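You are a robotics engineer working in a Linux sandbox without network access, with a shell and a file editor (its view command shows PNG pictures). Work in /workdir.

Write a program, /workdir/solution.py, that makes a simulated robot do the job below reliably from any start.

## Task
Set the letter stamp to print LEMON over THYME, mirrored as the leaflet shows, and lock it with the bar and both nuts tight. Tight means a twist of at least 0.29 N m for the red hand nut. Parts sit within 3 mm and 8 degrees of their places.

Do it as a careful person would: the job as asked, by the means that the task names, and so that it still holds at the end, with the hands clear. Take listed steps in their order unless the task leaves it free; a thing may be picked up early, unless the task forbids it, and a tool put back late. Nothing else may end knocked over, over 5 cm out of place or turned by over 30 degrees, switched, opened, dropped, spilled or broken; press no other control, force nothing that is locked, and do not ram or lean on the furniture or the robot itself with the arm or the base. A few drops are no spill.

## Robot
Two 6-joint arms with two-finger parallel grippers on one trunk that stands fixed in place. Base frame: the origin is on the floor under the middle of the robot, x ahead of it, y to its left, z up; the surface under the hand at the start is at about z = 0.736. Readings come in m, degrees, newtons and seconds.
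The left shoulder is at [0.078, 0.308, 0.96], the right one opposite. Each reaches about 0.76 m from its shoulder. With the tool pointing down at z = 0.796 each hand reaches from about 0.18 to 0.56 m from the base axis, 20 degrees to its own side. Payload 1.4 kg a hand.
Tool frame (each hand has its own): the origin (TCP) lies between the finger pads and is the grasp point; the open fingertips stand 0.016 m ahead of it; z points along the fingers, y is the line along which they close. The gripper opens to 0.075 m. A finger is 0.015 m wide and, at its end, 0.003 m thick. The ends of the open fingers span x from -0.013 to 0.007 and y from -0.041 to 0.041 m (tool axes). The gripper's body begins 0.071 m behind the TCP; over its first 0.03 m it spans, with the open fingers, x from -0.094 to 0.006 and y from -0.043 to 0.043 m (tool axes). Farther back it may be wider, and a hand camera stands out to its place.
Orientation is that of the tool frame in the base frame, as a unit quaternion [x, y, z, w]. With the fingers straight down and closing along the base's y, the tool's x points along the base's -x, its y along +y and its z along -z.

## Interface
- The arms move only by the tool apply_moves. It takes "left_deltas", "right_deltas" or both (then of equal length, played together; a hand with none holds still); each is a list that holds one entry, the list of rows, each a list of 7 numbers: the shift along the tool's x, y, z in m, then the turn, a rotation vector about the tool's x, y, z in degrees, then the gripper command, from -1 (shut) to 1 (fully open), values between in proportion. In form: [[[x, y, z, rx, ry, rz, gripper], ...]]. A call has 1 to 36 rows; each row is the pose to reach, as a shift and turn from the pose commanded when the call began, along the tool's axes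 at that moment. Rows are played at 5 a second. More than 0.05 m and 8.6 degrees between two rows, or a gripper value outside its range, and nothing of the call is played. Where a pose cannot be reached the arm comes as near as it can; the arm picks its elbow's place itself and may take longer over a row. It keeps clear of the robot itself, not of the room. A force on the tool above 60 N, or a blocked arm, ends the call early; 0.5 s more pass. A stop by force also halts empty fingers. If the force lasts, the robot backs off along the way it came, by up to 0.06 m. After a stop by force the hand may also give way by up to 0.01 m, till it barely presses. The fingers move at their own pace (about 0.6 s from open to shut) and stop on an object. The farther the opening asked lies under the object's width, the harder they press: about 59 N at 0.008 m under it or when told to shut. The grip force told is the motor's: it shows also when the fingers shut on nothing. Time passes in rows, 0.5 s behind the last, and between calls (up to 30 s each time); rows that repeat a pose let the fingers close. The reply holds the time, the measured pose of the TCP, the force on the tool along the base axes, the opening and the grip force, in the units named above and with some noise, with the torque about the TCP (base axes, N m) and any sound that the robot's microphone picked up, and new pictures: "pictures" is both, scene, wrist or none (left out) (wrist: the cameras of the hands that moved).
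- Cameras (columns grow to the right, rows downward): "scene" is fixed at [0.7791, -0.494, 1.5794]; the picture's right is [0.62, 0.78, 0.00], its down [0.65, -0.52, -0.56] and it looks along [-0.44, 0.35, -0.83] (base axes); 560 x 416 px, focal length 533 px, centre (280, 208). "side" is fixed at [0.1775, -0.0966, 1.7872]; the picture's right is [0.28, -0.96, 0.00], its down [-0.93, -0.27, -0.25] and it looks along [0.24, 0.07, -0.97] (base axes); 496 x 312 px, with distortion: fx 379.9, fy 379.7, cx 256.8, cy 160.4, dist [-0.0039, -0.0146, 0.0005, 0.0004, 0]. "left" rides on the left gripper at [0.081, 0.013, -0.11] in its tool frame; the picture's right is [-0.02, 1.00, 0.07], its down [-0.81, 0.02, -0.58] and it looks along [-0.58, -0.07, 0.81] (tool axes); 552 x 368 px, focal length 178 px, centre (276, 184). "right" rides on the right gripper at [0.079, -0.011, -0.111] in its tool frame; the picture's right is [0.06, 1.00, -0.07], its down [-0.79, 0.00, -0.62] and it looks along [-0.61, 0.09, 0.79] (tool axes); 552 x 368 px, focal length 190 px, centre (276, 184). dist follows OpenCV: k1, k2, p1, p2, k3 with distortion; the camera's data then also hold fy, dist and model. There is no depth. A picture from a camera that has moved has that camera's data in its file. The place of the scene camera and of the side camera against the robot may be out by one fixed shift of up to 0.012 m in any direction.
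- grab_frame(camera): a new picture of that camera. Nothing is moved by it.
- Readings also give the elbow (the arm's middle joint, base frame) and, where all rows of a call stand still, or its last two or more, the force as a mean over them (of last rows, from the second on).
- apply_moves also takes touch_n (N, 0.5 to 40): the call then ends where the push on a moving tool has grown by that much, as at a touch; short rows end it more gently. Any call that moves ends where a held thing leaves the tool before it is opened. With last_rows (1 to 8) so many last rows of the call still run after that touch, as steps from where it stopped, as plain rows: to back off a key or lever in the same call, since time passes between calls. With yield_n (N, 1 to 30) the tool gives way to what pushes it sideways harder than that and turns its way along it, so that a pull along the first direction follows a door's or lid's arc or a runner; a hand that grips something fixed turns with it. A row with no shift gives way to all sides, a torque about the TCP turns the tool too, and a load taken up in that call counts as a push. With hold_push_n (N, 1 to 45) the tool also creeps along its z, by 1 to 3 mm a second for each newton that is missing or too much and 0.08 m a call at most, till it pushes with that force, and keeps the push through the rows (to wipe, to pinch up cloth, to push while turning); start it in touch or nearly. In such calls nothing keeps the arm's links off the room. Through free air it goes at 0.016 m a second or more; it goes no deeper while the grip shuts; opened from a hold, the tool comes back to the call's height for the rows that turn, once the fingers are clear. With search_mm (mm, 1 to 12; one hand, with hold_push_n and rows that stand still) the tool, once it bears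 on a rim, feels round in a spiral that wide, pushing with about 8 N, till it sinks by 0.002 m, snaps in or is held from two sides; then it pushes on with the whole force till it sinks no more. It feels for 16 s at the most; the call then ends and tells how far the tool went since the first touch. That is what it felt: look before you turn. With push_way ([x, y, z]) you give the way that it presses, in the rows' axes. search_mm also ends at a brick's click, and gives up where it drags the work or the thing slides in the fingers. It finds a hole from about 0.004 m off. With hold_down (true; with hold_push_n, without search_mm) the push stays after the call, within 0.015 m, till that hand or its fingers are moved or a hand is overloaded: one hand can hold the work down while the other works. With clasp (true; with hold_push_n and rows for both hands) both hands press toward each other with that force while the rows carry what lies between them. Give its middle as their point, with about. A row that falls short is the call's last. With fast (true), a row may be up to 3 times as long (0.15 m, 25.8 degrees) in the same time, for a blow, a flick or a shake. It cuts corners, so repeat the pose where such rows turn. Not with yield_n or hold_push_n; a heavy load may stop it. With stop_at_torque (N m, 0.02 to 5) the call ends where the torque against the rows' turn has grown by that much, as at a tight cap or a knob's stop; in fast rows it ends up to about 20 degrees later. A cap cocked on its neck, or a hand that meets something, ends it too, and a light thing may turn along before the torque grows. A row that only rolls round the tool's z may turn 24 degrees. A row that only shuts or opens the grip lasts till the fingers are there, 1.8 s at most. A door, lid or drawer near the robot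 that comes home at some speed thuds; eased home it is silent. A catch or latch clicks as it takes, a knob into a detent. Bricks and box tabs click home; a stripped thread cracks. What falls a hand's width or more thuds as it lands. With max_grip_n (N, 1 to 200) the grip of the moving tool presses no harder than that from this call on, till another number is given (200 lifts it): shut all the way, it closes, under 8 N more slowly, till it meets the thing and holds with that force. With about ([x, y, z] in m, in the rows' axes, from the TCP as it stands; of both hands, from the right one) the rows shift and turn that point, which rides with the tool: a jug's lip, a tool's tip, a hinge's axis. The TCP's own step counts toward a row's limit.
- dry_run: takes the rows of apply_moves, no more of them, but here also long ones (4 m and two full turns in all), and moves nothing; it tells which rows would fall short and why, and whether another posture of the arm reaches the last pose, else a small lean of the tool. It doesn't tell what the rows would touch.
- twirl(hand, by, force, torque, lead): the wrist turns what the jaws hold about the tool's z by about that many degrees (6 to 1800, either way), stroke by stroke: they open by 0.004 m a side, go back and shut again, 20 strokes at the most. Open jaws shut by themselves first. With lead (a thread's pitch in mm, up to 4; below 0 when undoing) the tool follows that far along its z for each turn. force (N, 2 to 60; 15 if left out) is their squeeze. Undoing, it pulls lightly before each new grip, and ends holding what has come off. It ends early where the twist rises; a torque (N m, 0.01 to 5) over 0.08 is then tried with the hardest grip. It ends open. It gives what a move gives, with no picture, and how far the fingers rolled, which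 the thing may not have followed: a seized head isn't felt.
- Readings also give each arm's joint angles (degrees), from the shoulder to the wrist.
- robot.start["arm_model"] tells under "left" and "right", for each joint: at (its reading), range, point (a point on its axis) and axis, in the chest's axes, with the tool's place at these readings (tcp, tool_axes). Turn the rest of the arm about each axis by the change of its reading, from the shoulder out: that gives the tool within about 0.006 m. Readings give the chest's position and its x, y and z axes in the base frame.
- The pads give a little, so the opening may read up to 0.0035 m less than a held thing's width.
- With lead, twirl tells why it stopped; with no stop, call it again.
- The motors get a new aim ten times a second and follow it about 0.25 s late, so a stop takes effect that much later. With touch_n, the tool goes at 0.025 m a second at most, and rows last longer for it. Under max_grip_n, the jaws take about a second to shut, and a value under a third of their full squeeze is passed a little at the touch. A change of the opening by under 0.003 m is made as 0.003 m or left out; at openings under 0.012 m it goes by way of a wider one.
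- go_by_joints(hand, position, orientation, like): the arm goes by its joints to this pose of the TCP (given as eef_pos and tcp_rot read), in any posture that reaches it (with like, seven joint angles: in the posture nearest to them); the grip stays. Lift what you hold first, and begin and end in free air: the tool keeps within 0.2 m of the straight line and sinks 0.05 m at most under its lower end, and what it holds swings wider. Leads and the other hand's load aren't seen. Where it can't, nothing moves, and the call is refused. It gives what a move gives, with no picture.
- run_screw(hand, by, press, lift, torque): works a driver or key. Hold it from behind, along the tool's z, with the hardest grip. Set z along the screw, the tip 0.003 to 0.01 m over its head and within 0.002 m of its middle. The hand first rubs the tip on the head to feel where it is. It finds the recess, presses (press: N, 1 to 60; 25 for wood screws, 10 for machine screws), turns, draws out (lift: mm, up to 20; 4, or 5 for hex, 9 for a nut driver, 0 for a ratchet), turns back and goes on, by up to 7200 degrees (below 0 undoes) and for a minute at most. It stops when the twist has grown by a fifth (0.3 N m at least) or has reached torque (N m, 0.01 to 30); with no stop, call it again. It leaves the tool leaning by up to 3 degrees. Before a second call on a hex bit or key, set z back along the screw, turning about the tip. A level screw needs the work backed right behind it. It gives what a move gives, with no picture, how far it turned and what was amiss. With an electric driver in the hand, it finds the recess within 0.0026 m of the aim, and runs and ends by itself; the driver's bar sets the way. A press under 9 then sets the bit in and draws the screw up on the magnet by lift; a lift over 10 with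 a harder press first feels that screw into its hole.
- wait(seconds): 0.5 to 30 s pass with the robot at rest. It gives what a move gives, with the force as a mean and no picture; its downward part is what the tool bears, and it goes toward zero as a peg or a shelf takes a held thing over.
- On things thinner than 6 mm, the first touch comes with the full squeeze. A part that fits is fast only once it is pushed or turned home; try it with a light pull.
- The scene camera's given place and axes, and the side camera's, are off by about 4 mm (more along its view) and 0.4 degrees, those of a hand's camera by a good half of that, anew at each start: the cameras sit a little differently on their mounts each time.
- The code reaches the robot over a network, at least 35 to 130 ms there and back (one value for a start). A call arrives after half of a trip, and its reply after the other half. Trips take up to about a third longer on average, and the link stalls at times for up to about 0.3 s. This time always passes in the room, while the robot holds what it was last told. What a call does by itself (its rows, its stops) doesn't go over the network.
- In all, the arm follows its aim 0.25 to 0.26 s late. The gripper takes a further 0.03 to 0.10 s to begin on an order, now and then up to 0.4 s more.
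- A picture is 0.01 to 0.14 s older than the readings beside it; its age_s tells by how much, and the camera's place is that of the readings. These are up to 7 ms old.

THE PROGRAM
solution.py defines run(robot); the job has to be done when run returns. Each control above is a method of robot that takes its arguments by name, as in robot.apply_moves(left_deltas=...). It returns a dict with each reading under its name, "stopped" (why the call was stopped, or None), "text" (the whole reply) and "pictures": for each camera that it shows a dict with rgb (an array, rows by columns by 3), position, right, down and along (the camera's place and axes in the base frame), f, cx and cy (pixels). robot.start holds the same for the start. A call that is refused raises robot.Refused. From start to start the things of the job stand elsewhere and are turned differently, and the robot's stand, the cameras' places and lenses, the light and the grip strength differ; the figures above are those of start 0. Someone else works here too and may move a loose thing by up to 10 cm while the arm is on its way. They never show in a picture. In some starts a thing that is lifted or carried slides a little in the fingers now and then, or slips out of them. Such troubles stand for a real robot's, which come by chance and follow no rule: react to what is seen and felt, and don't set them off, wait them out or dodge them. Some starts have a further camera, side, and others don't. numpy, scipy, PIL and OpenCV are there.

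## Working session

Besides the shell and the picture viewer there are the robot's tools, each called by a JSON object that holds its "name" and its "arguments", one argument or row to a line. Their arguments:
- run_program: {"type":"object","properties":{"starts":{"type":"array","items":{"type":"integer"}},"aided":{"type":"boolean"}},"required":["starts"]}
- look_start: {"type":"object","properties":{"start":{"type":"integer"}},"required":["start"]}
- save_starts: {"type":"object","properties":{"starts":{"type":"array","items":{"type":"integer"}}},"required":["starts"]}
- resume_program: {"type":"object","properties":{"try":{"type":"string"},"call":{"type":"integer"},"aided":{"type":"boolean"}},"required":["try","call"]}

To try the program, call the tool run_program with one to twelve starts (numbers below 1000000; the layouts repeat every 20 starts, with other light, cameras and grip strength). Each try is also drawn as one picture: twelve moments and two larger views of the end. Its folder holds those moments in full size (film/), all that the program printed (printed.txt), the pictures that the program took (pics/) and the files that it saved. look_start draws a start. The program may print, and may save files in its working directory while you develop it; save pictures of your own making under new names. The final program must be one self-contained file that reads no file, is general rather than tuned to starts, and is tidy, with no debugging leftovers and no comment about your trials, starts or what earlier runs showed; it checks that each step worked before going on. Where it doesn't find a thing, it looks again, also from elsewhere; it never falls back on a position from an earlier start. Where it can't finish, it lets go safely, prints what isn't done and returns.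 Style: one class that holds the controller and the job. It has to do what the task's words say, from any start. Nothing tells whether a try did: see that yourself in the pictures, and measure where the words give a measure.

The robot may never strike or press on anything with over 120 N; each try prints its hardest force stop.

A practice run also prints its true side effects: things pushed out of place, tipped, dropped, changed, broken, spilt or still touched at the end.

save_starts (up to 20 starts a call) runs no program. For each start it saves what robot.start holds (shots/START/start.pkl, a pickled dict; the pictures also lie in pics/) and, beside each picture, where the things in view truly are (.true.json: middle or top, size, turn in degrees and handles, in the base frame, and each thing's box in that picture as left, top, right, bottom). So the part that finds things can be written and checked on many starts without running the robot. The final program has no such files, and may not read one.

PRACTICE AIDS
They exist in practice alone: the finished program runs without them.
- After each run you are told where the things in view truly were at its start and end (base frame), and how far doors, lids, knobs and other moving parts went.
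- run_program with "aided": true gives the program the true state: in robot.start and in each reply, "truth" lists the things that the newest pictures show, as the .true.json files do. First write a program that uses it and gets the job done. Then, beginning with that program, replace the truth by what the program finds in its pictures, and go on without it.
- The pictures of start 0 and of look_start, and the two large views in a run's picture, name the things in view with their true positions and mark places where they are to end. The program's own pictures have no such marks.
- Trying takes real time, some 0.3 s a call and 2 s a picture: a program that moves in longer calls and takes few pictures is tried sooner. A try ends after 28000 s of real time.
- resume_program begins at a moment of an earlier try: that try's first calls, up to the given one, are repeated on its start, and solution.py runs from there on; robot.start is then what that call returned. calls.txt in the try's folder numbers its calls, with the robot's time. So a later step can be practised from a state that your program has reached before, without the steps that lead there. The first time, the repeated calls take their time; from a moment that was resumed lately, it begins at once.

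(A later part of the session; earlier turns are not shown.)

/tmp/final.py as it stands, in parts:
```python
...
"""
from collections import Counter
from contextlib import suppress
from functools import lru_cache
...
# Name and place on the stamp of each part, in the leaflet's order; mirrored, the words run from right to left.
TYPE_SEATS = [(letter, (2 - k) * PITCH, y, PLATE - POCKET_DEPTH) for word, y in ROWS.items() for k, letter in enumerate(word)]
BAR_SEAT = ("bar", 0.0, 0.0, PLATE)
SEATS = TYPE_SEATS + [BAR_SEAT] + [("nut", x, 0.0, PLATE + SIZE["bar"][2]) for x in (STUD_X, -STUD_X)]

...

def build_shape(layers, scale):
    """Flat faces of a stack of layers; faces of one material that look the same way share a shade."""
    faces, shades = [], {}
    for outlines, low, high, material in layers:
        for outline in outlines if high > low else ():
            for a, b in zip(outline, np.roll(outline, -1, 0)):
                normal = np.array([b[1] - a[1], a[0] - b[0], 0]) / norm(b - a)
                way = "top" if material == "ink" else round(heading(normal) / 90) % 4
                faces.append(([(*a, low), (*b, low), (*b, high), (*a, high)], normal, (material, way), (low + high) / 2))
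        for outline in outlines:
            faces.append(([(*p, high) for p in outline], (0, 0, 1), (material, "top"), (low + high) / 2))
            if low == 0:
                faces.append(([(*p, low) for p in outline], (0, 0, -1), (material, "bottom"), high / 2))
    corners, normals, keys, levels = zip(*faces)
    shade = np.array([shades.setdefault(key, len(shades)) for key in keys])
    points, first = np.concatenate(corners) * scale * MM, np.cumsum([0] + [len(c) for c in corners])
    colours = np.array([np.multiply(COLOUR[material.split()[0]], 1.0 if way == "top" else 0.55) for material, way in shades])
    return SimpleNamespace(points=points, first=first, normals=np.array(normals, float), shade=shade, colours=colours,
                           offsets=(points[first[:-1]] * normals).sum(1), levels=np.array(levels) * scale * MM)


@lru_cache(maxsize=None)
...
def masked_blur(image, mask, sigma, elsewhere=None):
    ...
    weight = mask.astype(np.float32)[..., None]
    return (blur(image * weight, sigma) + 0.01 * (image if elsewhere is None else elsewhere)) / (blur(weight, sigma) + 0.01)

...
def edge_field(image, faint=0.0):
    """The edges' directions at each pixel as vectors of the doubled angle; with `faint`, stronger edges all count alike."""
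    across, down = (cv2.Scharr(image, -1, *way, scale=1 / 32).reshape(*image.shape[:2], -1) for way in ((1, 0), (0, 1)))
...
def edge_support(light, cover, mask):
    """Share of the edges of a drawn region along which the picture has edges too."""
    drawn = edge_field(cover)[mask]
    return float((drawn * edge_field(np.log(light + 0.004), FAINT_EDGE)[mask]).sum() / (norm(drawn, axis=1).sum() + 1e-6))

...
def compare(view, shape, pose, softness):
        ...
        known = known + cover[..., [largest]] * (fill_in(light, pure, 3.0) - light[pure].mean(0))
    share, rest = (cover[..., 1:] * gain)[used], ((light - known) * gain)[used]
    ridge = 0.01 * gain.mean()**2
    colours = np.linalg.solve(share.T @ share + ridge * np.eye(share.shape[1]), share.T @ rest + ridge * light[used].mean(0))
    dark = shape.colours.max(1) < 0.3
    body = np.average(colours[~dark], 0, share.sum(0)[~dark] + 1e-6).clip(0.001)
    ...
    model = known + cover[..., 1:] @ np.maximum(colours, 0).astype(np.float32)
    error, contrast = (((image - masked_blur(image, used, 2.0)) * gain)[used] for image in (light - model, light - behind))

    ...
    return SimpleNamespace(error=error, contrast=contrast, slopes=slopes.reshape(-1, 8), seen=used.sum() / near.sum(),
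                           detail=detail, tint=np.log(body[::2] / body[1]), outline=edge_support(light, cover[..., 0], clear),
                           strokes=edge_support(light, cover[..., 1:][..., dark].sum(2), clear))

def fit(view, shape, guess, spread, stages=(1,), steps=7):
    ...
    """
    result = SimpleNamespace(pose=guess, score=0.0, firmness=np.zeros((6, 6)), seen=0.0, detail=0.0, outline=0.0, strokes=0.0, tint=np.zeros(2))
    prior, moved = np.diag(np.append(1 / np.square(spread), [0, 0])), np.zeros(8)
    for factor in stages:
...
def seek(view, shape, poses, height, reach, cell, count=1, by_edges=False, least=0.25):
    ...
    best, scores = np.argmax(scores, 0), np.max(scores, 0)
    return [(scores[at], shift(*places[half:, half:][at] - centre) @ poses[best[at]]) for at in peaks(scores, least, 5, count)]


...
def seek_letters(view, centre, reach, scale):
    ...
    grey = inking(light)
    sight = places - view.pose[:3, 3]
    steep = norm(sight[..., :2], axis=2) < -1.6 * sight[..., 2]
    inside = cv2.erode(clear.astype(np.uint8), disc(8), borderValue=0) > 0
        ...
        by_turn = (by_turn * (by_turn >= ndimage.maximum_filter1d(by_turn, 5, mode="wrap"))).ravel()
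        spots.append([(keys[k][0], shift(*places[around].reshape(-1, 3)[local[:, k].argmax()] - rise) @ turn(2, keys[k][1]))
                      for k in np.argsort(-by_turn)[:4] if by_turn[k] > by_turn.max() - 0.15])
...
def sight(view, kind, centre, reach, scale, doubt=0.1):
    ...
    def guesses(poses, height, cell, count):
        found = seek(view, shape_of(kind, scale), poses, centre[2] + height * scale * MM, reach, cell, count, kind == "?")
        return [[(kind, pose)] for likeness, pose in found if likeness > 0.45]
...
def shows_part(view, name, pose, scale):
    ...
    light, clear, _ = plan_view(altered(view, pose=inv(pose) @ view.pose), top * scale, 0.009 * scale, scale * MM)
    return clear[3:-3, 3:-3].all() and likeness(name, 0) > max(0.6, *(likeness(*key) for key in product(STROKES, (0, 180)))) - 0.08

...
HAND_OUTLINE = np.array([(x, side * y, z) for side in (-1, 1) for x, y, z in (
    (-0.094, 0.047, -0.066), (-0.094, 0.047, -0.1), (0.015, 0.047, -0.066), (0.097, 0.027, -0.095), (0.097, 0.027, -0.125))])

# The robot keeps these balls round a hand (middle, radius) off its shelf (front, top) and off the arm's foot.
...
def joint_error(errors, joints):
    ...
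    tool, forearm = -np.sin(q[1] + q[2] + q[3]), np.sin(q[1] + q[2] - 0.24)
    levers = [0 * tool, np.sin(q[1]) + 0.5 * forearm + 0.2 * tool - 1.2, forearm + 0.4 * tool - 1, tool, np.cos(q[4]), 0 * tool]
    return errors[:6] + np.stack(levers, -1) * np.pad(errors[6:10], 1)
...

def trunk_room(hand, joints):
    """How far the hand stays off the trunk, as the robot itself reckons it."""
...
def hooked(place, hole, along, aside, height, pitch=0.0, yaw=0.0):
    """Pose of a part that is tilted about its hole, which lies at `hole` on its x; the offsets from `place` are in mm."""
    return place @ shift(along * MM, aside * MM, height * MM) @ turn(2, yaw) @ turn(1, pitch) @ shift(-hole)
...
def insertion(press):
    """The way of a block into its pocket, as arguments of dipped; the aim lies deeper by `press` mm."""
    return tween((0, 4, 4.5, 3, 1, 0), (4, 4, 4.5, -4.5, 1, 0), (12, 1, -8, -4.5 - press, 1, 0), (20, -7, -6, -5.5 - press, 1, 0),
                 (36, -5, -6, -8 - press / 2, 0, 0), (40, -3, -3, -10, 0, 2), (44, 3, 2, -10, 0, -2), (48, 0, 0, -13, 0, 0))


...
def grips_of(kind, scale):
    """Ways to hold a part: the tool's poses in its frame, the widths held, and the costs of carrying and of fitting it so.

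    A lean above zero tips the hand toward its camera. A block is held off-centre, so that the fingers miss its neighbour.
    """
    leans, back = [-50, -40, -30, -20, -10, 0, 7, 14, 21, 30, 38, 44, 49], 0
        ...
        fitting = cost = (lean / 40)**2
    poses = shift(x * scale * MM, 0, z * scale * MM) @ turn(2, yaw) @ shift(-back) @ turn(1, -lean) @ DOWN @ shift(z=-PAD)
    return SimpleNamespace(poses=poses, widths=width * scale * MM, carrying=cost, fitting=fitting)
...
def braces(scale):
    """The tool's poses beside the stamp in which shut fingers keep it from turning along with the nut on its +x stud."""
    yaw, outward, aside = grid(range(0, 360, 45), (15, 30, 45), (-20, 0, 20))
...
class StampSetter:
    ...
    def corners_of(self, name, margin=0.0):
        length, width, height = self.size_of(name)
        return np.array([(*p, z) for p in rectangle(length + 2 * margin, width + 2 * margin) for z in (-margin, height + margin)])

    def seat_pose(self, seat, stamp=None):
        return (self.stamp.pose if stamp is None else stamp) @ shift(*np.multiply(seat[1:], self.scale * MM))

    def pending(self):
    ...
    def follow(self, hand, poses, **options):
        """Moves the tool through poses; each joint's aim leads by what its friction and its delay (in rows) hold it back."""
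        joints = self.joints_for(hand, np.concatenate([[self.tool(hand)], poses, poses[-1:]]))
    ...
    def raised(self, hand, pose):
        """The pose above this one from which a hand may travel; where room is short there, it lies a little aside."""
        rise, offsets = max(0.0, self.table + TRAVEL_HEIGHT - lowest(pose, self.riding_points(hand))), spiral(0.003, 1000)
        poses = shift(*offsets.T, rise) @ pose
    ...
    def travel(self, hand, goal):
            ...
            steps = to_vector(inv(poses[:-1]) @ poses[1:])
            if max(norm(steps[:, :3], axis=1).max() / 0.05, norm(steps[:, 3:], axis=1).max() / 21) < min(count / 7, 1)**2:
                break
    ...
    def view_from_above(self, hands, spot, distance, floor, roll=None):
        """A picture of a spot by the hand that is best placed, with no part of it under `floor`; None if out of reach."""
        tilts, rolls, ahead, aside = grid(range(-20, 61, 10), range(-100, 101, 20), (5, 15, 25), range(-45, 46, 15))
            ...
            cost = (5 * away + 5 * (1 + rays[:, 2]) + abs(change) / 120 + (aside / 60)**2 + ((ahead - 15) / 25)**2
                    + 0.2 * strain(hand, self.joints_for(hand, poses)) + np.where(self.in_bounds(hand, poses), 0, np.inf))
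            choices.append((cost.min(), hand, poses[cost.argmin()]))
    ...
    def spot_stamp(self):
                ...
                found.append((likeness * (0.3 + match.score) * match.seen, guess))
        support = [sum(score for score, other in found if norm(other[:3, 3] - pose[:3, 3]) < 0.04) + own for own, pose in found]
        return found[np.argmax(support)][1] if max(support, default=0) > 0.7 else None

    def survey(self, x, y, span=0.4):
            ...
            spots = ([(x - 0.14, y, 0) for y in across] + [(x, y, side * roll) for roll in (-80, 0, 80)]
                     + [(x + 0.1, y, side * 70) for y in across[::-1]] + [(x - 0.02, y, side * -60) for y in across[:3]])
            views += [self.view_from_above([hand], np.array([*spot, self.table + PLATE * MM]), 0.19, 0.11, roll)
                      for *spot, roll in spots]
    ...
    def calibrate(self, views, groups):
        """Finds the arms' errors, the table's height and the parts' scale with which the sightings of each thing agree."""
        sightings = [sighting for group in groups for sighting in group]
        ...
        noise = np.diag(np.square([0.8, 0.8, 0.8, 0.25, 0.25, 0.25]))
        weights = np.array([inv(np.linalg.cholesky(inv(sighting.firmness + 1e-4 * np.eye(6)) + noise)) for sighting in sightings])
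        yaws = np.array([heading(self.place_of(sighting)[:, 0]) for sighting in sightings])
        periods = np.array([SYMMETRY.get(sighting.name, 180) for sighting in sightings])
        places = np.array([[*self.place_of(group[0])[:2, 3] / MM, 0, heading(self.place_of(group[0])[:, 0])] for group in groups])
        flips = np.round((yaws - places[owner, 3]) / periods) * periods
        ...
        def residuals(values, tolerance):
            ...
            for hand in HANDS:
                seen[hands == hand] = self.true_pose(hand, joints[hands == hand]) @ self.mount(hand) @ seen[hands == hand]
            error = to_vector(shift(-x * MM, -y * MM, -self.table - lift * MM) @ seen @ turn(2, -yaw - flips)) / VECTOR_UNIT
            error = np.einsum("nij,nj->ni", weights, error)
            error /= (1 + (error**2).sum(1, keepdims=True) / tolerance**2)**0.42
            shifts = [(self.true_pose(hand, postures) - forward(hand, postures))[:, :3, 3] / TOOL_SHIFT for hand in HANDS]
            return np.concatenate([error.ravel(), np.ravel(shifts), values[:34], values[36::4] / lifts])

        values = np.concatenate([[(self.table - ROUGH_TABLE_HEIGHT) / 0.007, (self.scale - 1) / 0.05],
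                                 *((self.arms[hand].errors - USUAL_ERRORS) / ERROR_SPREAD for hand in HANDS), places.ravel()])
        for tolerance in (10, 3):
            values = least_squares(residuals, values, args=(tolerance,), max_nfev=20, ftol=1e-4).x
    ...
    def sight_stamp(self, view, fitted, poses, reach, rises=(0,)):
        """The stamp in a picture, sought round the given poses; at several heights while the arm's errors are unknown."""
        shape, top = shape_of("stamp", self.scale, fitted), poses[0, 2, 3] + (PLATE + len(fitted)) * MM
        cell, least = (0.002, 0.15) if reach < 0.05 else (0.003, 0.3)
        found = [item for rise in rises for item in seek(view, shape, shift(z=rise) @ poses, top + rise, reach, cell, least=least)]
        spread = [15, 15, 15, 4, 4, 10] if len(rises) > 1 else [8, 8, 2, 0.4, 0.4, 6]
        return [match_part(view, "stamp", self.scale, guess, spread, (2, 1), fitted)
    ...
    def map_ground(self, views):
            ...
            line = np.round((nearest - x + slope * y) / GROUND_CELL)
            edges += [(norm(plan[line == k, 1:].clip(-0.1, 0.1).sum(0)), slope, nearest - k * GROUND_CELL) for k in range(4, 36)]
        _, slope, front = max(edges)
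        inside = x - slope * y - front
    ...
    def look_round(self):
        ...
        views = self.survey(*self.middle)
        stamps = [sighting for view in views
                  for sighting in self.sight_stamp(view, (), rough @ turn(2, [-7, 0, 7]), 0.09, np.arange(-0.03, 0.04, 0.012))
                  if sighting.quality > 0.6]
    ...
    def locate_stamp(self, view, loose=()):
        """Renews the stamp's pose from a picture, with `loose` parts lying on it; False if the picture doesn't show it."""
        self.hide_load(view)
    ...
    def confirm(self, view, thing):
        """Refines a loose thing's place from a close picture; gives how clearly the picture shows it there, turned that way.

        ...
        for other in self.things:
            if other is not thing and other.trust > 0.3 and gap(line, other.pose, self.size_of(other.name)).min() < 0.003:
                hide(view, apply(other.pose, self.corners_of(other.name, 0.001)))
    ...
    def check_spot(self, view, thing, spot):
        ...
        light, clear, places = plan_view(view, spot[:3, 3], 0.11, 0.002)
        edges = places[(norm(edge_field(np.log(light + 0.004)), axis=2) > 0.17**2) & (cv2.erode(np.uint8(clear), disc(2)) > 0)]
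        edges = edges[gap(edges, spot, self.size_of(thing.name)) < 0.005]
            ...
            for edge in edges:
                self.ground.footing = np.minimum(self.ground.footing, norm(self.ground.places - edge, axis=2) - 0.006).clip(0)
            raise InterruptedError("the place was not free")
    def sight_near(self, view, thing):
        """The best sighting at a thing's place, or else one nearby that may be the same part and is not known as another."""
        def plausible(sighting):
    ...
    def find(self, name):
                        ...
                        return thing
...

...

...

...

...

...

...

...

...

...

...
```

```bash
cd /workdir; cp /tmp/final.py /tmp/ref.py; cp -r src /tmp/src_before_tidy; cat > /tmp/e.py <<'E'
exec(open('/workdir/dev/ed.py').read())
sub("from collections import Counter\n","from collections import Counter, namedtuple\n")
sub('''TYPE_SEATS = [(letter, (2 - k) * PITCH, y, PLATE - POCKET_DEPTH) for word, y in ROWS.items() for k, letter in enumerate(word)]
BAR_SEAT = ("bar", 0.0, 0.0, PLATE)
SEATS = TYPE_SEATS + [BAR_SEAT] + [("nut", x,''','''Seat = namedtuple("Seat", "name x y z")
TYPE_SEATS = [Seat(letter, (2 - k) * PITCH, y, PLATE - POCKET_DEPTH)
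              for word, y in ROWS.items() for k, letter in enumerate(word)]
BAR_SEAT = Seat("bar", 0.0, 0.0, PLATE)
SEATS = TYPE_SEATS + [BAR_SEAT] + [Seat("nut", x,''')
function('build_shape','''def build_shape(layers, scale):
    """Flat faces of a stack of layers; faces of one material that look the same way share a shade."""
    faces, shades = [], {}
    for outlines, low, high, material in layers:
        level = (low + high) / 2
        for outline in outlines if high > low else ():
            for a, b in zip(outline, np.roll(outline, -1, 0)):
                normal = np.array([b[1] - a[1], a[0] - b[0], 0]) / norm(b - a)
                way = "top" if material == "ink" else round(heading(normal) / 90) % 4
                faces.append(([(*a, low), (*b, low), (*b, high), (*a, high)], normal, (material, way), level))
        for outline in outlines:
            faces.append(([(*p, high) for p in outline], (0, 0, 1), (material, "top"), level))
            if low == 0:
                faces.append(([(*p, low) for p in outline], (0, 0, -1), (material, "bottom"), level))
    corners, normals, keys, levels = zip(*faces)
    shade = np.array([shades.setdefault(key, len(shades)) for key in keys])
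    points, first = np.concatenate(corners) * scale * MM, np.cumsum([0] + [len(c) for c in corners])
    colours = np.array([np.multiply(COLOUR[key.split()[0]], 1.0 if way == "top" else 0.55) for key, way in shades])
    return SimpleNamespace(points=points, first=first, normals=np.array(normals, float), shade=shade, colours=colours,
                           offsets=(points[first[:-1]] * normals).sum(1), levels=np.array(levels) * scale * MM)
''')
sub('''    return (blur(image * weight, sigma) + 0.01 * (image if elsewhere is None else elsewhere)) / (blur(weight, sigma) + 0.01)''',
'''    elsewhere = image if elsewhere is None else elsewhere
    return (blur(image * weight, sigma) + 0.01 * elsewhere) / (blur(weight, sigma) + 0.01)''')
sub("The edges' directions at each pixel as vectors of the doubled angle; with `faint`, stronger edges all count alike.","The edges' directions as vectors of the doubled angle; edges stronger than `faint` all count alike.")
sub('''    drawn = edge_field(cover)[mask]
    return float((drawn * edge_field(np.log(light + 0.004), FAINT_EDGE)[mask]).sum() / (norm(drawn, axis=1).sum() + 1e-6))''',
'''    drawn, seen = edge_field(cover)[mask], edge_field(np.log(light + 0.004), FAINT_EDGE)[mask]
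    return float((drawn * seen).sum() / (norm(drawn, axis=1).sum() + 1e-6))''')
sub('''np.eye(share.shape[1]), share.T @ rest''','''np.eye(share.shape[1]),
                              share.T @ rest''')
sub('''* gain)[used] for image in (light - model, light - behind))''','''* gain)[used]
                       for image in (light - model, light - behind))''')
sub('''tint=np.log(body[::2] / body[1]), outline=''','''tint=np.log(body[::2] / body[1]),
                           outline=''')
sub('''seen=0.0, detail=0.0, outline=0.0, strokes''','''seen=0.0, detail=0.0, outline=0.0,
                             strokes''')
sub('''@ poses[best[at]]) for at in peaks''','''@ poses[best[at]])
            for at in peaks''')
sub('''        spots.append([(keys[k][0], shift(*places[around].reshape(-1, 3)[local[:, k].argmax()] - rise) @ turn(2, keys[k][1]))''',
'''        feet = places[around].reshape(-1, 3) - rise
        spots.append([(keys[k][0], shift(*feet[local[:, k].argmax()]) @ turn(2, keys[k][1]))''')
sub('''        found = seek(view, shape_of(kind, scale), poses, centre[2] + height * scale * MM, reach, cell, count, kind == "?")''',
'''        top = centre[2] + height * scale * MM
        found = seek(view, shape_of(kind, scale), poses, top, reach, cell, count, by_edges=kind == "?")''')
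sub('''    sight = places - view.pose[:3, 3]
    steep = norm(sight[..., :2], axis=2) < -1.6 * sight[..., 2]''','''    rays = places - view.pose[:3, 3]
    steep = norm(rays[..., :2], axis=2) < -1.6 * rays[..., 2]''')
sub('''    return clear[3:-3, 3:-3].all() and likeness(name, 0) > max(0.6, *(likeness(*key) for key in product(STROKES, (0, 180)))) - 0.08''',
'''    best = max(likeness(letter, yaw) for letter, yaw in product(STROKES, (0, 180)))
    return clear[3:-3, 3:-3].all() and likeness(name, 0) > max(0.6, best) - 0.08''')
sub('''(0.015, 0.047, -0.066), (0.097, 0.027, -0.095)''','''(0.015, 0.047, -0.066),
    (0.097, 0.027, -0.095)''')
sub('''    levers = [0 * tool, np.sin(q[1]) + 0.5 * forearm + 0.2 * tool - 1.2, forearm + 0.4 * tool - 1, tool, np.cos(q[4]), 0 * tool]''',
'''    shoulder, elbow = np.sin(q[1]) + 0.5 * forearm + 0.2 * tool - 1.2, forearm + 0.4 * tool - 1
    levers = [0 * tool, shoulder, elbow, tool, np.cos(q[4]), 0 * tool]''')
sub('''(12, 1, -8, -4.5 - press, 1, 0), (20, -7, -6, -5.5 - press, 1, 0),
                 (36, -5, -6, -8 - press / 2, 0, 0), (40, -3, -3, -10, 0, 2), (44''','''(12, 1, -8, -4.5 - press, 1, 0),
                 (20, -7, -6, -5.5 - press, 1, 0), (36, -5, -6, -8 - press / 2, 0, 0),
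                 (40, -3, -3, -10, 0, 2), (44''')
sub("Pose of a part that is tilted about its hole, which lies at `hole` on its x; the offsets from `place` are in mm.","Pose of a part that is tilted about its hole, which lies at `hole` on its x; offsets from `place` in mm.")
sub('''Ways to hold a part: the tool's poses in its frame, the widths held, and the costs of carrying and of fitting it so.

    A lean above zero tips the hand toward its camera. A block is held off-centre, so that the fingers miss its neighbour.
''','''Ways to hold a part: the tool's poses in its frame, the widths held, and the costs of carrying and fitting.

    A lean above zero tips the hand toward its camera. A block is held off-centre, so that the fingers miss its
    neighbour. The stamp is held by a stud, or across its "type".
''')
sub('''    poses = shift(x * scale * MM, 0, z * scale * MM) @ turn(2, yaw) @ shift(-back) @ turn(1, -lean) @ DOWN @ shift(z=-PAD)''',
'''    pads = shift(x * scale * MM, 0, z * scale * MM) @ turn(2, yaw) @ shift(-back)
    poses = pads @ turn(1, -lean) @ DOWN @ shift(z=-PAD)''')
sub("The tool's poses beside the stamp in which shut fingers keep it from turning along with the nut on its +x stud.","The tool's poses beside the stamp in which shut fingers keep it from turning with the nut on its +x stud.")
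sub('''        return np.array([(*p, z) for p in rectangle(length + 2 * margin, width + 2 * margin) for z in (-margin, height + margin)])''',
'''        outline = rectangle(length + 2 * margin, width + 2 * margin)
        return np.array([(x, y, z) for x, y in outline for z in (-margin, height + margin)])''')
sub('''    def seat_pose(self, seat, stamp=None):
        return (self.stamp.pose if stamp is None else stamp) @ shift(*np.multiply(seat[1:], self.scale * MM))
''','''    def on_stamp(self, place, stamps=None):
        """Pose of a place on the stamp, as it stands or in each of the given poses."""
        return (self.stamp.pose if stamps is None else stamps) @ shift(*np.multiply(place, self.scale * MM))

    def seat_pose(self, seat, stamps=None):
        return self.on_stamp((seat.x, seat.y, seat.z), stamps)
''')
sub("self.seat_pose((None, seat[1] or STUD_X, 0, PLATE + STUD))","self.on_stamp((seat.x or STUD_X, 0, PLATE + STUD))")
sub('''self.seat_pose((None, -56, 0,''','''self.on_stamp((-56, 0,''')
sub("Moves the tool through poses; each joint's aim leads by what its friction and its delay (in rows) hold it back.","Moves the tool through poses; each joint's aim leads by what its friction and delay hold it back.")
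sub('''        rise, offsets = max(0.0, self.table + TRAVEL_HEIGHT - lowest(pose, self.riding_points(hand))), spiral(0.003, 1000)''',
'''        rise = max(0.0, self.table + TRAVEL_HEIGHT - lowest(pose, self.riding_points(hand)))
        offsets = spiral(0.003, 1000)''')
sub('''            if max(norm(steps[:, :3], axis=1).max() / 0.05, norm(steps[:, 3:], axis=1).max() / 21) < min(count / 7, 1)**2:''',
'''            pace = max(norm(steps[:, :3], axis=1).max() / 0.05, norm(steps[:, 3:], axis=1).max() / 21)
            if pace < min(count / 7, 1)**2:''')
sub("A picture of a spot by the hand that is best placed, with no part of it under `floor`; None if out of reach.","A picture of a spot by the best placed hand, with no part of it under `floor`; None if out of reach.")
sub('''self.joints_for(hand, poses)) + np.where(self.in_bounds(hand, poses), 0, np.inf))''','''self.joints_for(hand, poses)))
            cost[~self.in_bounds(hand, poses)] = np.inf''')
sub('''< 0.04) + own for own, pose in found]''','''< 0.04) + own
                   for own, pose in found]''')
sub('''for y in across[::-1]] + [(x - 0.02''','''for y in across[::-1]]
                     + [(x - 0.02''')
sub("Finds the arms' errors, the table's height and the parts' scale with which the sightings of each thing agree.","Finds the arms' errors, table height and parts' scale with which the sightings of each thing agree.")
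sub('''        weights = np.array([inv(np.linalg.cholesky(inv(sighting.firmness + 1e-4 * np.eye(6)) + noise)) for sighting in sightings])''',
'''        doubts = inv([sighting.firmness + 1e-4 * np.eye(6) for sighting in sightings])
        weights = inv(np.linalg.cholesky(doubts + noise))''')
sub('''        places = np.array([[*self.place_of(group[0])[:2, 3] / MM, 0, heading(self.place_of(group[0])[:, 0])] for group in groups])''',
'''        clearest = [self.place_of(group[0]) for group in groups]
        places = np.array([[*pose[:2, 3] / MM, 0, heading(pose[:, 0])] for pose in clearest])''')
sub('''                seen[hands == hand] = self.true_pose(hand, joints[hands == hand]) @ self.mount(hand) @ seen[hands == hand]
            error = to_vector(shift(-x * MM, -y * MM, -self.table - lift * MM) @ seen @ turn(2, -yaw - flips)) / VECTOR_UNIT
            error = np.einsum("nij,nj->ni", weights, error)''','''                own = hands == hand
                seen[own] = self.true_pose(hand, joints[own]) @ self.mount(hand) @ seen[own]
            error = to_vector(shift(-x * MM, -y * MM, -self.table - lift * MM) @ seen @ turn(2, -yaw - flips))
            error = np.einsum("nij,nj->ni", weights, error / VECTOR_UNIT)''')
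sub('''[:, :3, 3] / TOOL_SHIFT for hand in HANDS]
            return np.concatenate([error.ravel(), np.ravel(shifts), values''','''[:, :3, 3] for hand in HANDS]
            return np.concatenate([error.ravel(), (shifts / TOOL_SHIFT).ravel(), values''')
sub('''        values = np.concatenate([[(self.table - ROUGH_TABLE_HEIGHT) / 0.007, (self.scale - 1) / 0.05],
                                 *((self.arms[hand].errors - USUAL_ERRORS) / ERROR_SPREAD for hand in HANDS), places.ravel()])''',
'''        values = np.concatenate([[(self.table - ROUGH_TABLE_HEIGHT) / 0.007, (self.scale - 1) / 0.05],
                                 *((self.arms[hand].errors - USUAL_ERRORS) / ERROR_SPREAD for hand in HANDS),
                                 places.ravel()])''')
sub("The stamp in a picture, sought round the given poses; at several heights while the arm's errors are unknown.","The stamp in a picture, sought round the poses; at several heights while the arm's errors are unknown.")
sub('''[item for rise in rises for item in seek''','''[item for rise in rises
                 for item in seek''')
sub('''nearest - k * GROUND_CELL) for k in range(4, 36)]''','''nearest - k * GROUND_CELL)
                      for k in range(4, 36)]''')
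sub('''        stamps = [sighting for view in views
                  for sighting in self.sight_stamp(view, (), rough @ turn(2, [-7, 0, 7]), 0.09, np.arange(-0.03, 0.04, 0.012))''',
'''        guesses, rises = rough @ turn(2, [-7, 0, 7]), np.arange(-0.03, 0.04, 0.012)
        stamps = [sighting for view in views for sighting in self.sight_stamp(view, (), guesses, 0.09, rises)''')
sub("Renews the stamp's pose from a picture, with `loose` parts lying on it; False if the picture doesn't show it.","Renews the stamp's pose from a picture, with `loose` parts lying on it; False if it isn't seen.")
sub("Refines a loose thing's place from a close picture; gives how clearly the picture shows it there, turned that way.","Refines a loose thing's place from a close picture; gives how clearly it is seen there, turned that way.")
sub('''            if other is not thing and other.trust > 0.3 and gap(line, other.pose, self.size_of(other.name)).min() < 0.003:''',
'''            in_line = gap(line, other.pose, self.size_of(other.name)).min() < 0.003
            if in_line and other is not thing and other.trust > 0.3:''')
sub('''        edges = places[(norm(edge_field(np.log(light + 0.004)), axis=2) > 0.17**2) & (cv2.erode(np.uint8(clear), disc(2)) > 0)]''',
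'''        sharp = norm(edge_field(np.log(light + 0.004)), axis=2) > 0.17**2
        edges = places[sharp & (cv2.erode(clear.astype(np.uint8), disc(2)) > 0)]''')
sub('''                self.ground.footing = np.minimum(self.ground.footing, norm(self.ground.places - edge, axis=2) - 0.006).clip(0)''',
'''                room = norm(self.ground.places - edge, axis=2) - 0.006
                self.ground.footing = np.minimum(self.ground.footing, room).clip(0)''')
sub("The best sighting at a thing's place, or else one nearby that may be the same part and is not known as another.","The best sighting at a thing's place, or else one nearby that may be it and is not known as another.")
sub('''                            and (thing.trust or "?" not in names)
                            and (thing.name == name or thing.trust < 0.6 or names.count(thing.name) > wanted.count(thing.name))]''',
'''                            and (thing.trust or "?" not in names)
                            and (thing.name == name or thing.trust < 0.6 or thing.name in surplus)]''')
sub('''                doubtful = [thing for''','''                surplus = Counter(names) - Counter(wanted)
                doubtful = [thing for''')
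sub('''        deep = shift(z=lowest(thing.pose, self.corners_of(thing.name)) - lowest(poses, finger_corners(1, 0)) - 0.005) @ poses''',
'''        surface = lowest(thing.pose, self.corners_of(thing.name))
        deep = shift(z=surface - lowest(poses, finger_corners(1, 0)) - 0.005) @ poses''')
sub('''            cost[:, usable] += effort(place) + effort(place @ turn(1, BAR_PITCH)) + self.effort(hand, self.on_far_end(stamps))[:, None]''',
'''            rubbing = self.effort(hand, self.on_far_end(stamps))[:, None]
            cost[:, usable] += effort(place) + effort(place @ turn(1, BAR_PITCH)) + rubbing''')
sub('''            cost[:, usable] += effort(place) + np.minimum(*(effort(place @ dipped(self.scale, side, 0, 0, 0)) for side in (-1, 1)))''',
'''            dipping = [effort(place @ dipped(self.scale, side, 0, 0, 0)) for side in (-1, 1)]
            cost[:, usable] += effort(place) + np.minimum(*dipping)''')
sub('''        return self.fitting_effort(hand, seat, stamps).min(1) + self.bracing_effort(other_than(hand), seat, stamps)[1].min(1)''',
'''        _, bracing = self.bracing_effort(other_than(hand), seat, stamps)
        return self.fitting_effort(hand, seat, stamps).min(1) + bracing.min(1)''')
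sub('''        paths = shift(*spiral(0.012, 30).T[..., None] * np.sin(np.pi * shares)) @ between(self.stamp.pose, berth, shares)''',
'''        bows = shift(*spiral(0.012, 30).T[..., None] * np.sin(np.pi * shares))
        paths = bows @ between(self.stamp.pose, berth, shares)''')
sub("Poses in which a part could be put down for a while, a row for those that look the same, and the rows' costs.","Poses in which a part could be put down, a row for those that look the same, and the rows' costs.")
sub('''        points = carry_points(poses, np.outer(np.linspace(-length, length, 7) if thing.name == "bar" else [0], [1, 0, 0]))''',
'''        along = np.linspace(-length, length, 7) if thing.name == "bar" else [0]
        points = carry_points(poses, np.outer(along, [1, 0, 0]))''')
sub('''        cost = (np.maximum(0.055 - room, 0) / 0.02)**2 + (np.maximum(0.03 - room, 0) / 0.003)**2 + (spots''','''        cost = shortfall(room, 0.055, 0.02)**2 + shortfall(room, 0.03, 0.003)**2 + (spots''')
sub("(np.maximum(0.04 - room, 0) / 0.005)**2","shortfall(room, 0.04, 0.005)**2")
sub("(np.maximum(0.012 - np.concatenate(rooms), 0) / 0.004)**3","shortfall(np.concatenate(rooms), 0.012, 0.004)**3")
sub('''        work = self.workload(shift(0.008) @ berths) + (np.maximum(0.03 - self.footing_of(berths), 0) / (0.018 if sliding else 0.009))**2''',
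'''        work = self.workload(shift(0.008) @ berths)
        work += shortfall(self.footing_of(berths), 0.03, 0.018 if sliding else 0.009)**2''')
sub('''def trunk_room(hand''','''def shortfall(room, wanted, unit):
    return np.maximum(wanted - room, 0) / unit


def trunk_room(hand''')
sub('''        return np.min([self.effort(hand, grasps) + grips.carrying + (wrap(angles, period) / 7)**2 for hand in HANDS], (0, 2, 3))''',
'''        costs = [self.effort(hand, grasps) + grips.carrying + (wrap(angles, period) / 7)**2 for hand in HANDS]
        return np.min(costs, (0, 2, 3))''')
sub("The hand that rakes a part nearer, the pose against the part that lays its shut fingers over the far edge, and the way.","The hand that rakes a part nearer, the pose that lays its shut fingers over the far edge, and the way.")
sub('''            cost = np.concatenate([self.effort(hand, poses[:, None] @ grips.poses) + grips.carrying for hand in HANDS], 1)''',
'''            cost = np.hstack([self.effort(hand, poses[:, None] @ grips.poses) + grips.carrying for hand in HANDS])''')
sub('''grips.widths.max())) for hand in HANDS]''','''grips.widths.max()))
                   for hand in HANDS]''')
sub('''width=grips.widths[k], spot=spot, cost=cost)''','''width=grips.widths[k],
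                               spot=spot, cost=cost)''')
sub('''        """Cost of a seat's work for each pose of the stamp."""
        effort = self.tightening_effort if seat[0] == "nut" else lambda *arguments: self.fitting_effort(*arguments).min(1)
        return np.array([effort(hand, seat, stamps) for hand in HANDS])''','''        """Cost of a seat's work for each hand and each pose of the stamp."""
        if seat.name == "nut":
            return np.array([self.tightening_effort(hand, seat, stamps) for hand in HANDS])
        return np.array([self.fitting_effort(hand, seat, stamps).min(1) for hand in HANDS])''')
sub("A part on the far side has to be handed over, and the stamp can be moved again once the type, the bar or a nut is in.","A part on the far side has to be handed over. The stamp can be moved again after the type, the bar or a nut.")
sub("The best place for the stamp, and the hand and grip that carry it there; with the bar on, it is slid by its type.","The best place for the stamp, and the hand and grip that take it there; with the bar on, it is slid.")
sub('''            choices.append((self.workload(start[None])[0] + RELAY_COST * (10 * self.overhangs() - 1), start, start, None, 0))''',
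'''            staying = self.workload(start[None])[0] + RELAY_COST * (10 * self.overhangs() - 1)
            choices.append((staying, start, start, None, 0))''')
sub("How far above the pose aimed at lies what the tool presses on; the readings miss a fifth of the arm's give.","How far above its aim lies what the tool presses on; the readings miss a fifth of the arm's give.")
sub("Moves a part out of the stamp's way; if that is much harder than was reckoned, the stamp's place is chosen anew.","Moves a part out of the stamp's way; if that is much harder than reckoned, the berth is chosen anew.")
sub("Slides the stamp by its type, held lightly and right down on the plate: a hard grip higher up tips the type out.","Slides the stamp by its type, which is held lightly and right down on the plate so that it can't tip.")
sub("Taps the load on the stud, beside its hole and then in a spiral round it; True once it has sunk onto the stud.","Taps the load on the stud, beside its hole and then in a spiral round it; True once it has sunk on.")
sub("Rubs with the fingertips on the far end of the bar until it lies as low as the plate beside it says it should.","Feels the plate, then rubs with the fingertips on the bar's far end until it lies flat on the plate.")
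sub('''        self.require_stamp(self.view_from_above([hand], self.middle_of(self.stamp), 0.2, TRAVEL_HEIGHT) or self.look(hand))''',
'''        view = self.view_from_above([hand], self.middle_of(self.stamp), 0.2, TRAVEL_HEIGHT)
        self.require_stamp(view or self.look(hand))''')
sub("Turns the held nut by half a turn, or in small steps from where it resists; gives the twist that it took at the end.","Turns the held nut by half a turn, in small steps from where it resists; gives the twist at the end.")
sub("def lay_bar(self, hand, seat, attempt)","def lay_bar(self, hand, seat)")
sub("def start_nut(self, hand, seat, attempt)","def start_nut(self, hand, seat)")
method('fit_part','''    def put_in(self, hand, seat):
        """Brings the load into its seat, in a few attempts if need be."""
        for attempt in range(5):
            self.move_over(hand, self.seating(hand, seat))
            self.require_stamp(self.look(hand))
            if seat in TYPE_SEATS:
                done = self.insert_block(hand, seat, attempt)
            else:
                done = self.lay_bar(hand, seat) if seat == BAR_SEAT else self.start_nut(hand, seat)
            if done:
                return
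        raise InterruptedError("a part did not go in")

    def fit_part(self, seat):
        """Fits a part, or else brings it to where it can be taken in a better grip."""
        self.berth = self.stamp.pose
        thing = self.find(seat.name)
        reach = self.reach_effort(thing, thing.pose[None])[0]
        if reach > (30 if thing.name in STROKES else 5) and (plan := self.plan_rake(thing)).cost < 2 * reach:
            self.rake_in(thing, plan)
            return
        if np.isinf(reach) or np.isinf((plan := self.plan(thing, seat, direct=thing.name == seat.name)).cost):
            if thing.name == seat.name:
                raise RuntimeError(f"the {seat.name} can't be brought to its seat")
            self.forget(thing)
            return
        self.pick(thing, plan)
        hand = plan.hand
        if plan.spot is not None:
            self.set_down(hand, plan.spot)
            self.relays += 1
            return
        self.arms[hand].failures.append(self.seating(hand, seat))
        self.put_in(hand, seat)
        self.release(hand, 0.007)
        if not self.is_seated(hand, seat):
            self.take_back(hand, thing, seat)
            raise InterruptedError("a part was not in its seat")
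        self.forget(thing)
        self.arms[hand].failures.pop()
        self.fitted, self.relays, self.burdens = self.fitted + (seat,), 0, {}
        note("FITTED", seat, seated(self, seat))
''')
for f in glob.glob('/workdir/src/p*.py'):
    s=open(f).read();open(f,'w').write(s.replace('seat[0]','seat.name').replace('seat[1]','seat.x').replace('seat[2]','seat.y'))
E
python /tmp/e.py; python dev/final.py /tmp/final.py; awk 'length>120 {print NR": "$0}' /tmp/final.py
cat >> dev/rec.py <<'E'
import copyreg as _cr
_cr.pickle(Seat,lambda s:(tuple,(tuple(s),)))
E
cat > dev/same.py <<'E'
# same.py FILE RUN : replays a recorded run through a program file and compares the commanded rows
exec(open('/workdir/dev/base.py').read())
class Check(Replay):
    worst=0
    def next(s,n,kw):
        if s.k<len(s.log):
            for key,v in kw.items():
                old=s.log[s.k][1].get(key)
                if key.endswith('deltas') and old is not None:
                    if np.shape(old)!=np.shape(v) or abs(np.subtract(old,v)).max()>1e-2: raise End(f'rows differ at {s.k} {np.shape(old)} {np.shape(v)}')
                    s.worst=max(s.worst,abs(np.subtract(old,v)).max())
        return Replay.next(s,n,kw)
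G={};exec(compile(open(sys.argv[1]).read(),sys.argv[1],'exec'),G);R=Check(sys.argv[2])
try: G['run'](R);print('same to the end',R.k,len(R.log),R.worst)
except End as e: print(sys.argv[2],e,R.worst)
E
(python dev/same.py /tmp/final.py 048_start357 & python dev/same.py /tmp/final.py 048_start353; wait)
```

```text
lines 2197 undefined {'reason'} unused {'__init__', '_'}
attrs never read {None}
long 0
048_start353 rows differ at 772 (1, 10, 7) (1, 7, 7) 0
048_start357 rows differ at 811 (1, 10, 7) (1, 7, 7) 0
```

```bash
cd /workdir; sh dev/mk.sh; sed -n '176,178p;845,848p' runs/047_start337/calls.txt | cut -c1-400; sed -n '175,178p' runs/047_start317/calls.txt | cut -c1-400; df -h . | tail -1; du -sh runs
```

```text
2306 solution.py
176 356.2 s apply_moves
177 357.4 s apply_moves
178 358.6 s apply_moves
845 1427.2 s apply_moves
846 1430.8 s apply_moves
847 1432.0 s apply_moves
848 1436.0 s apply_moves
175 353.4 s apply_moves
176 356.3 s apply_moves
177 357.6 s apply_moves
178 370.4 s go_by_joints
/dev/vda        252G   21G   62G  25% /
17G	runs
```

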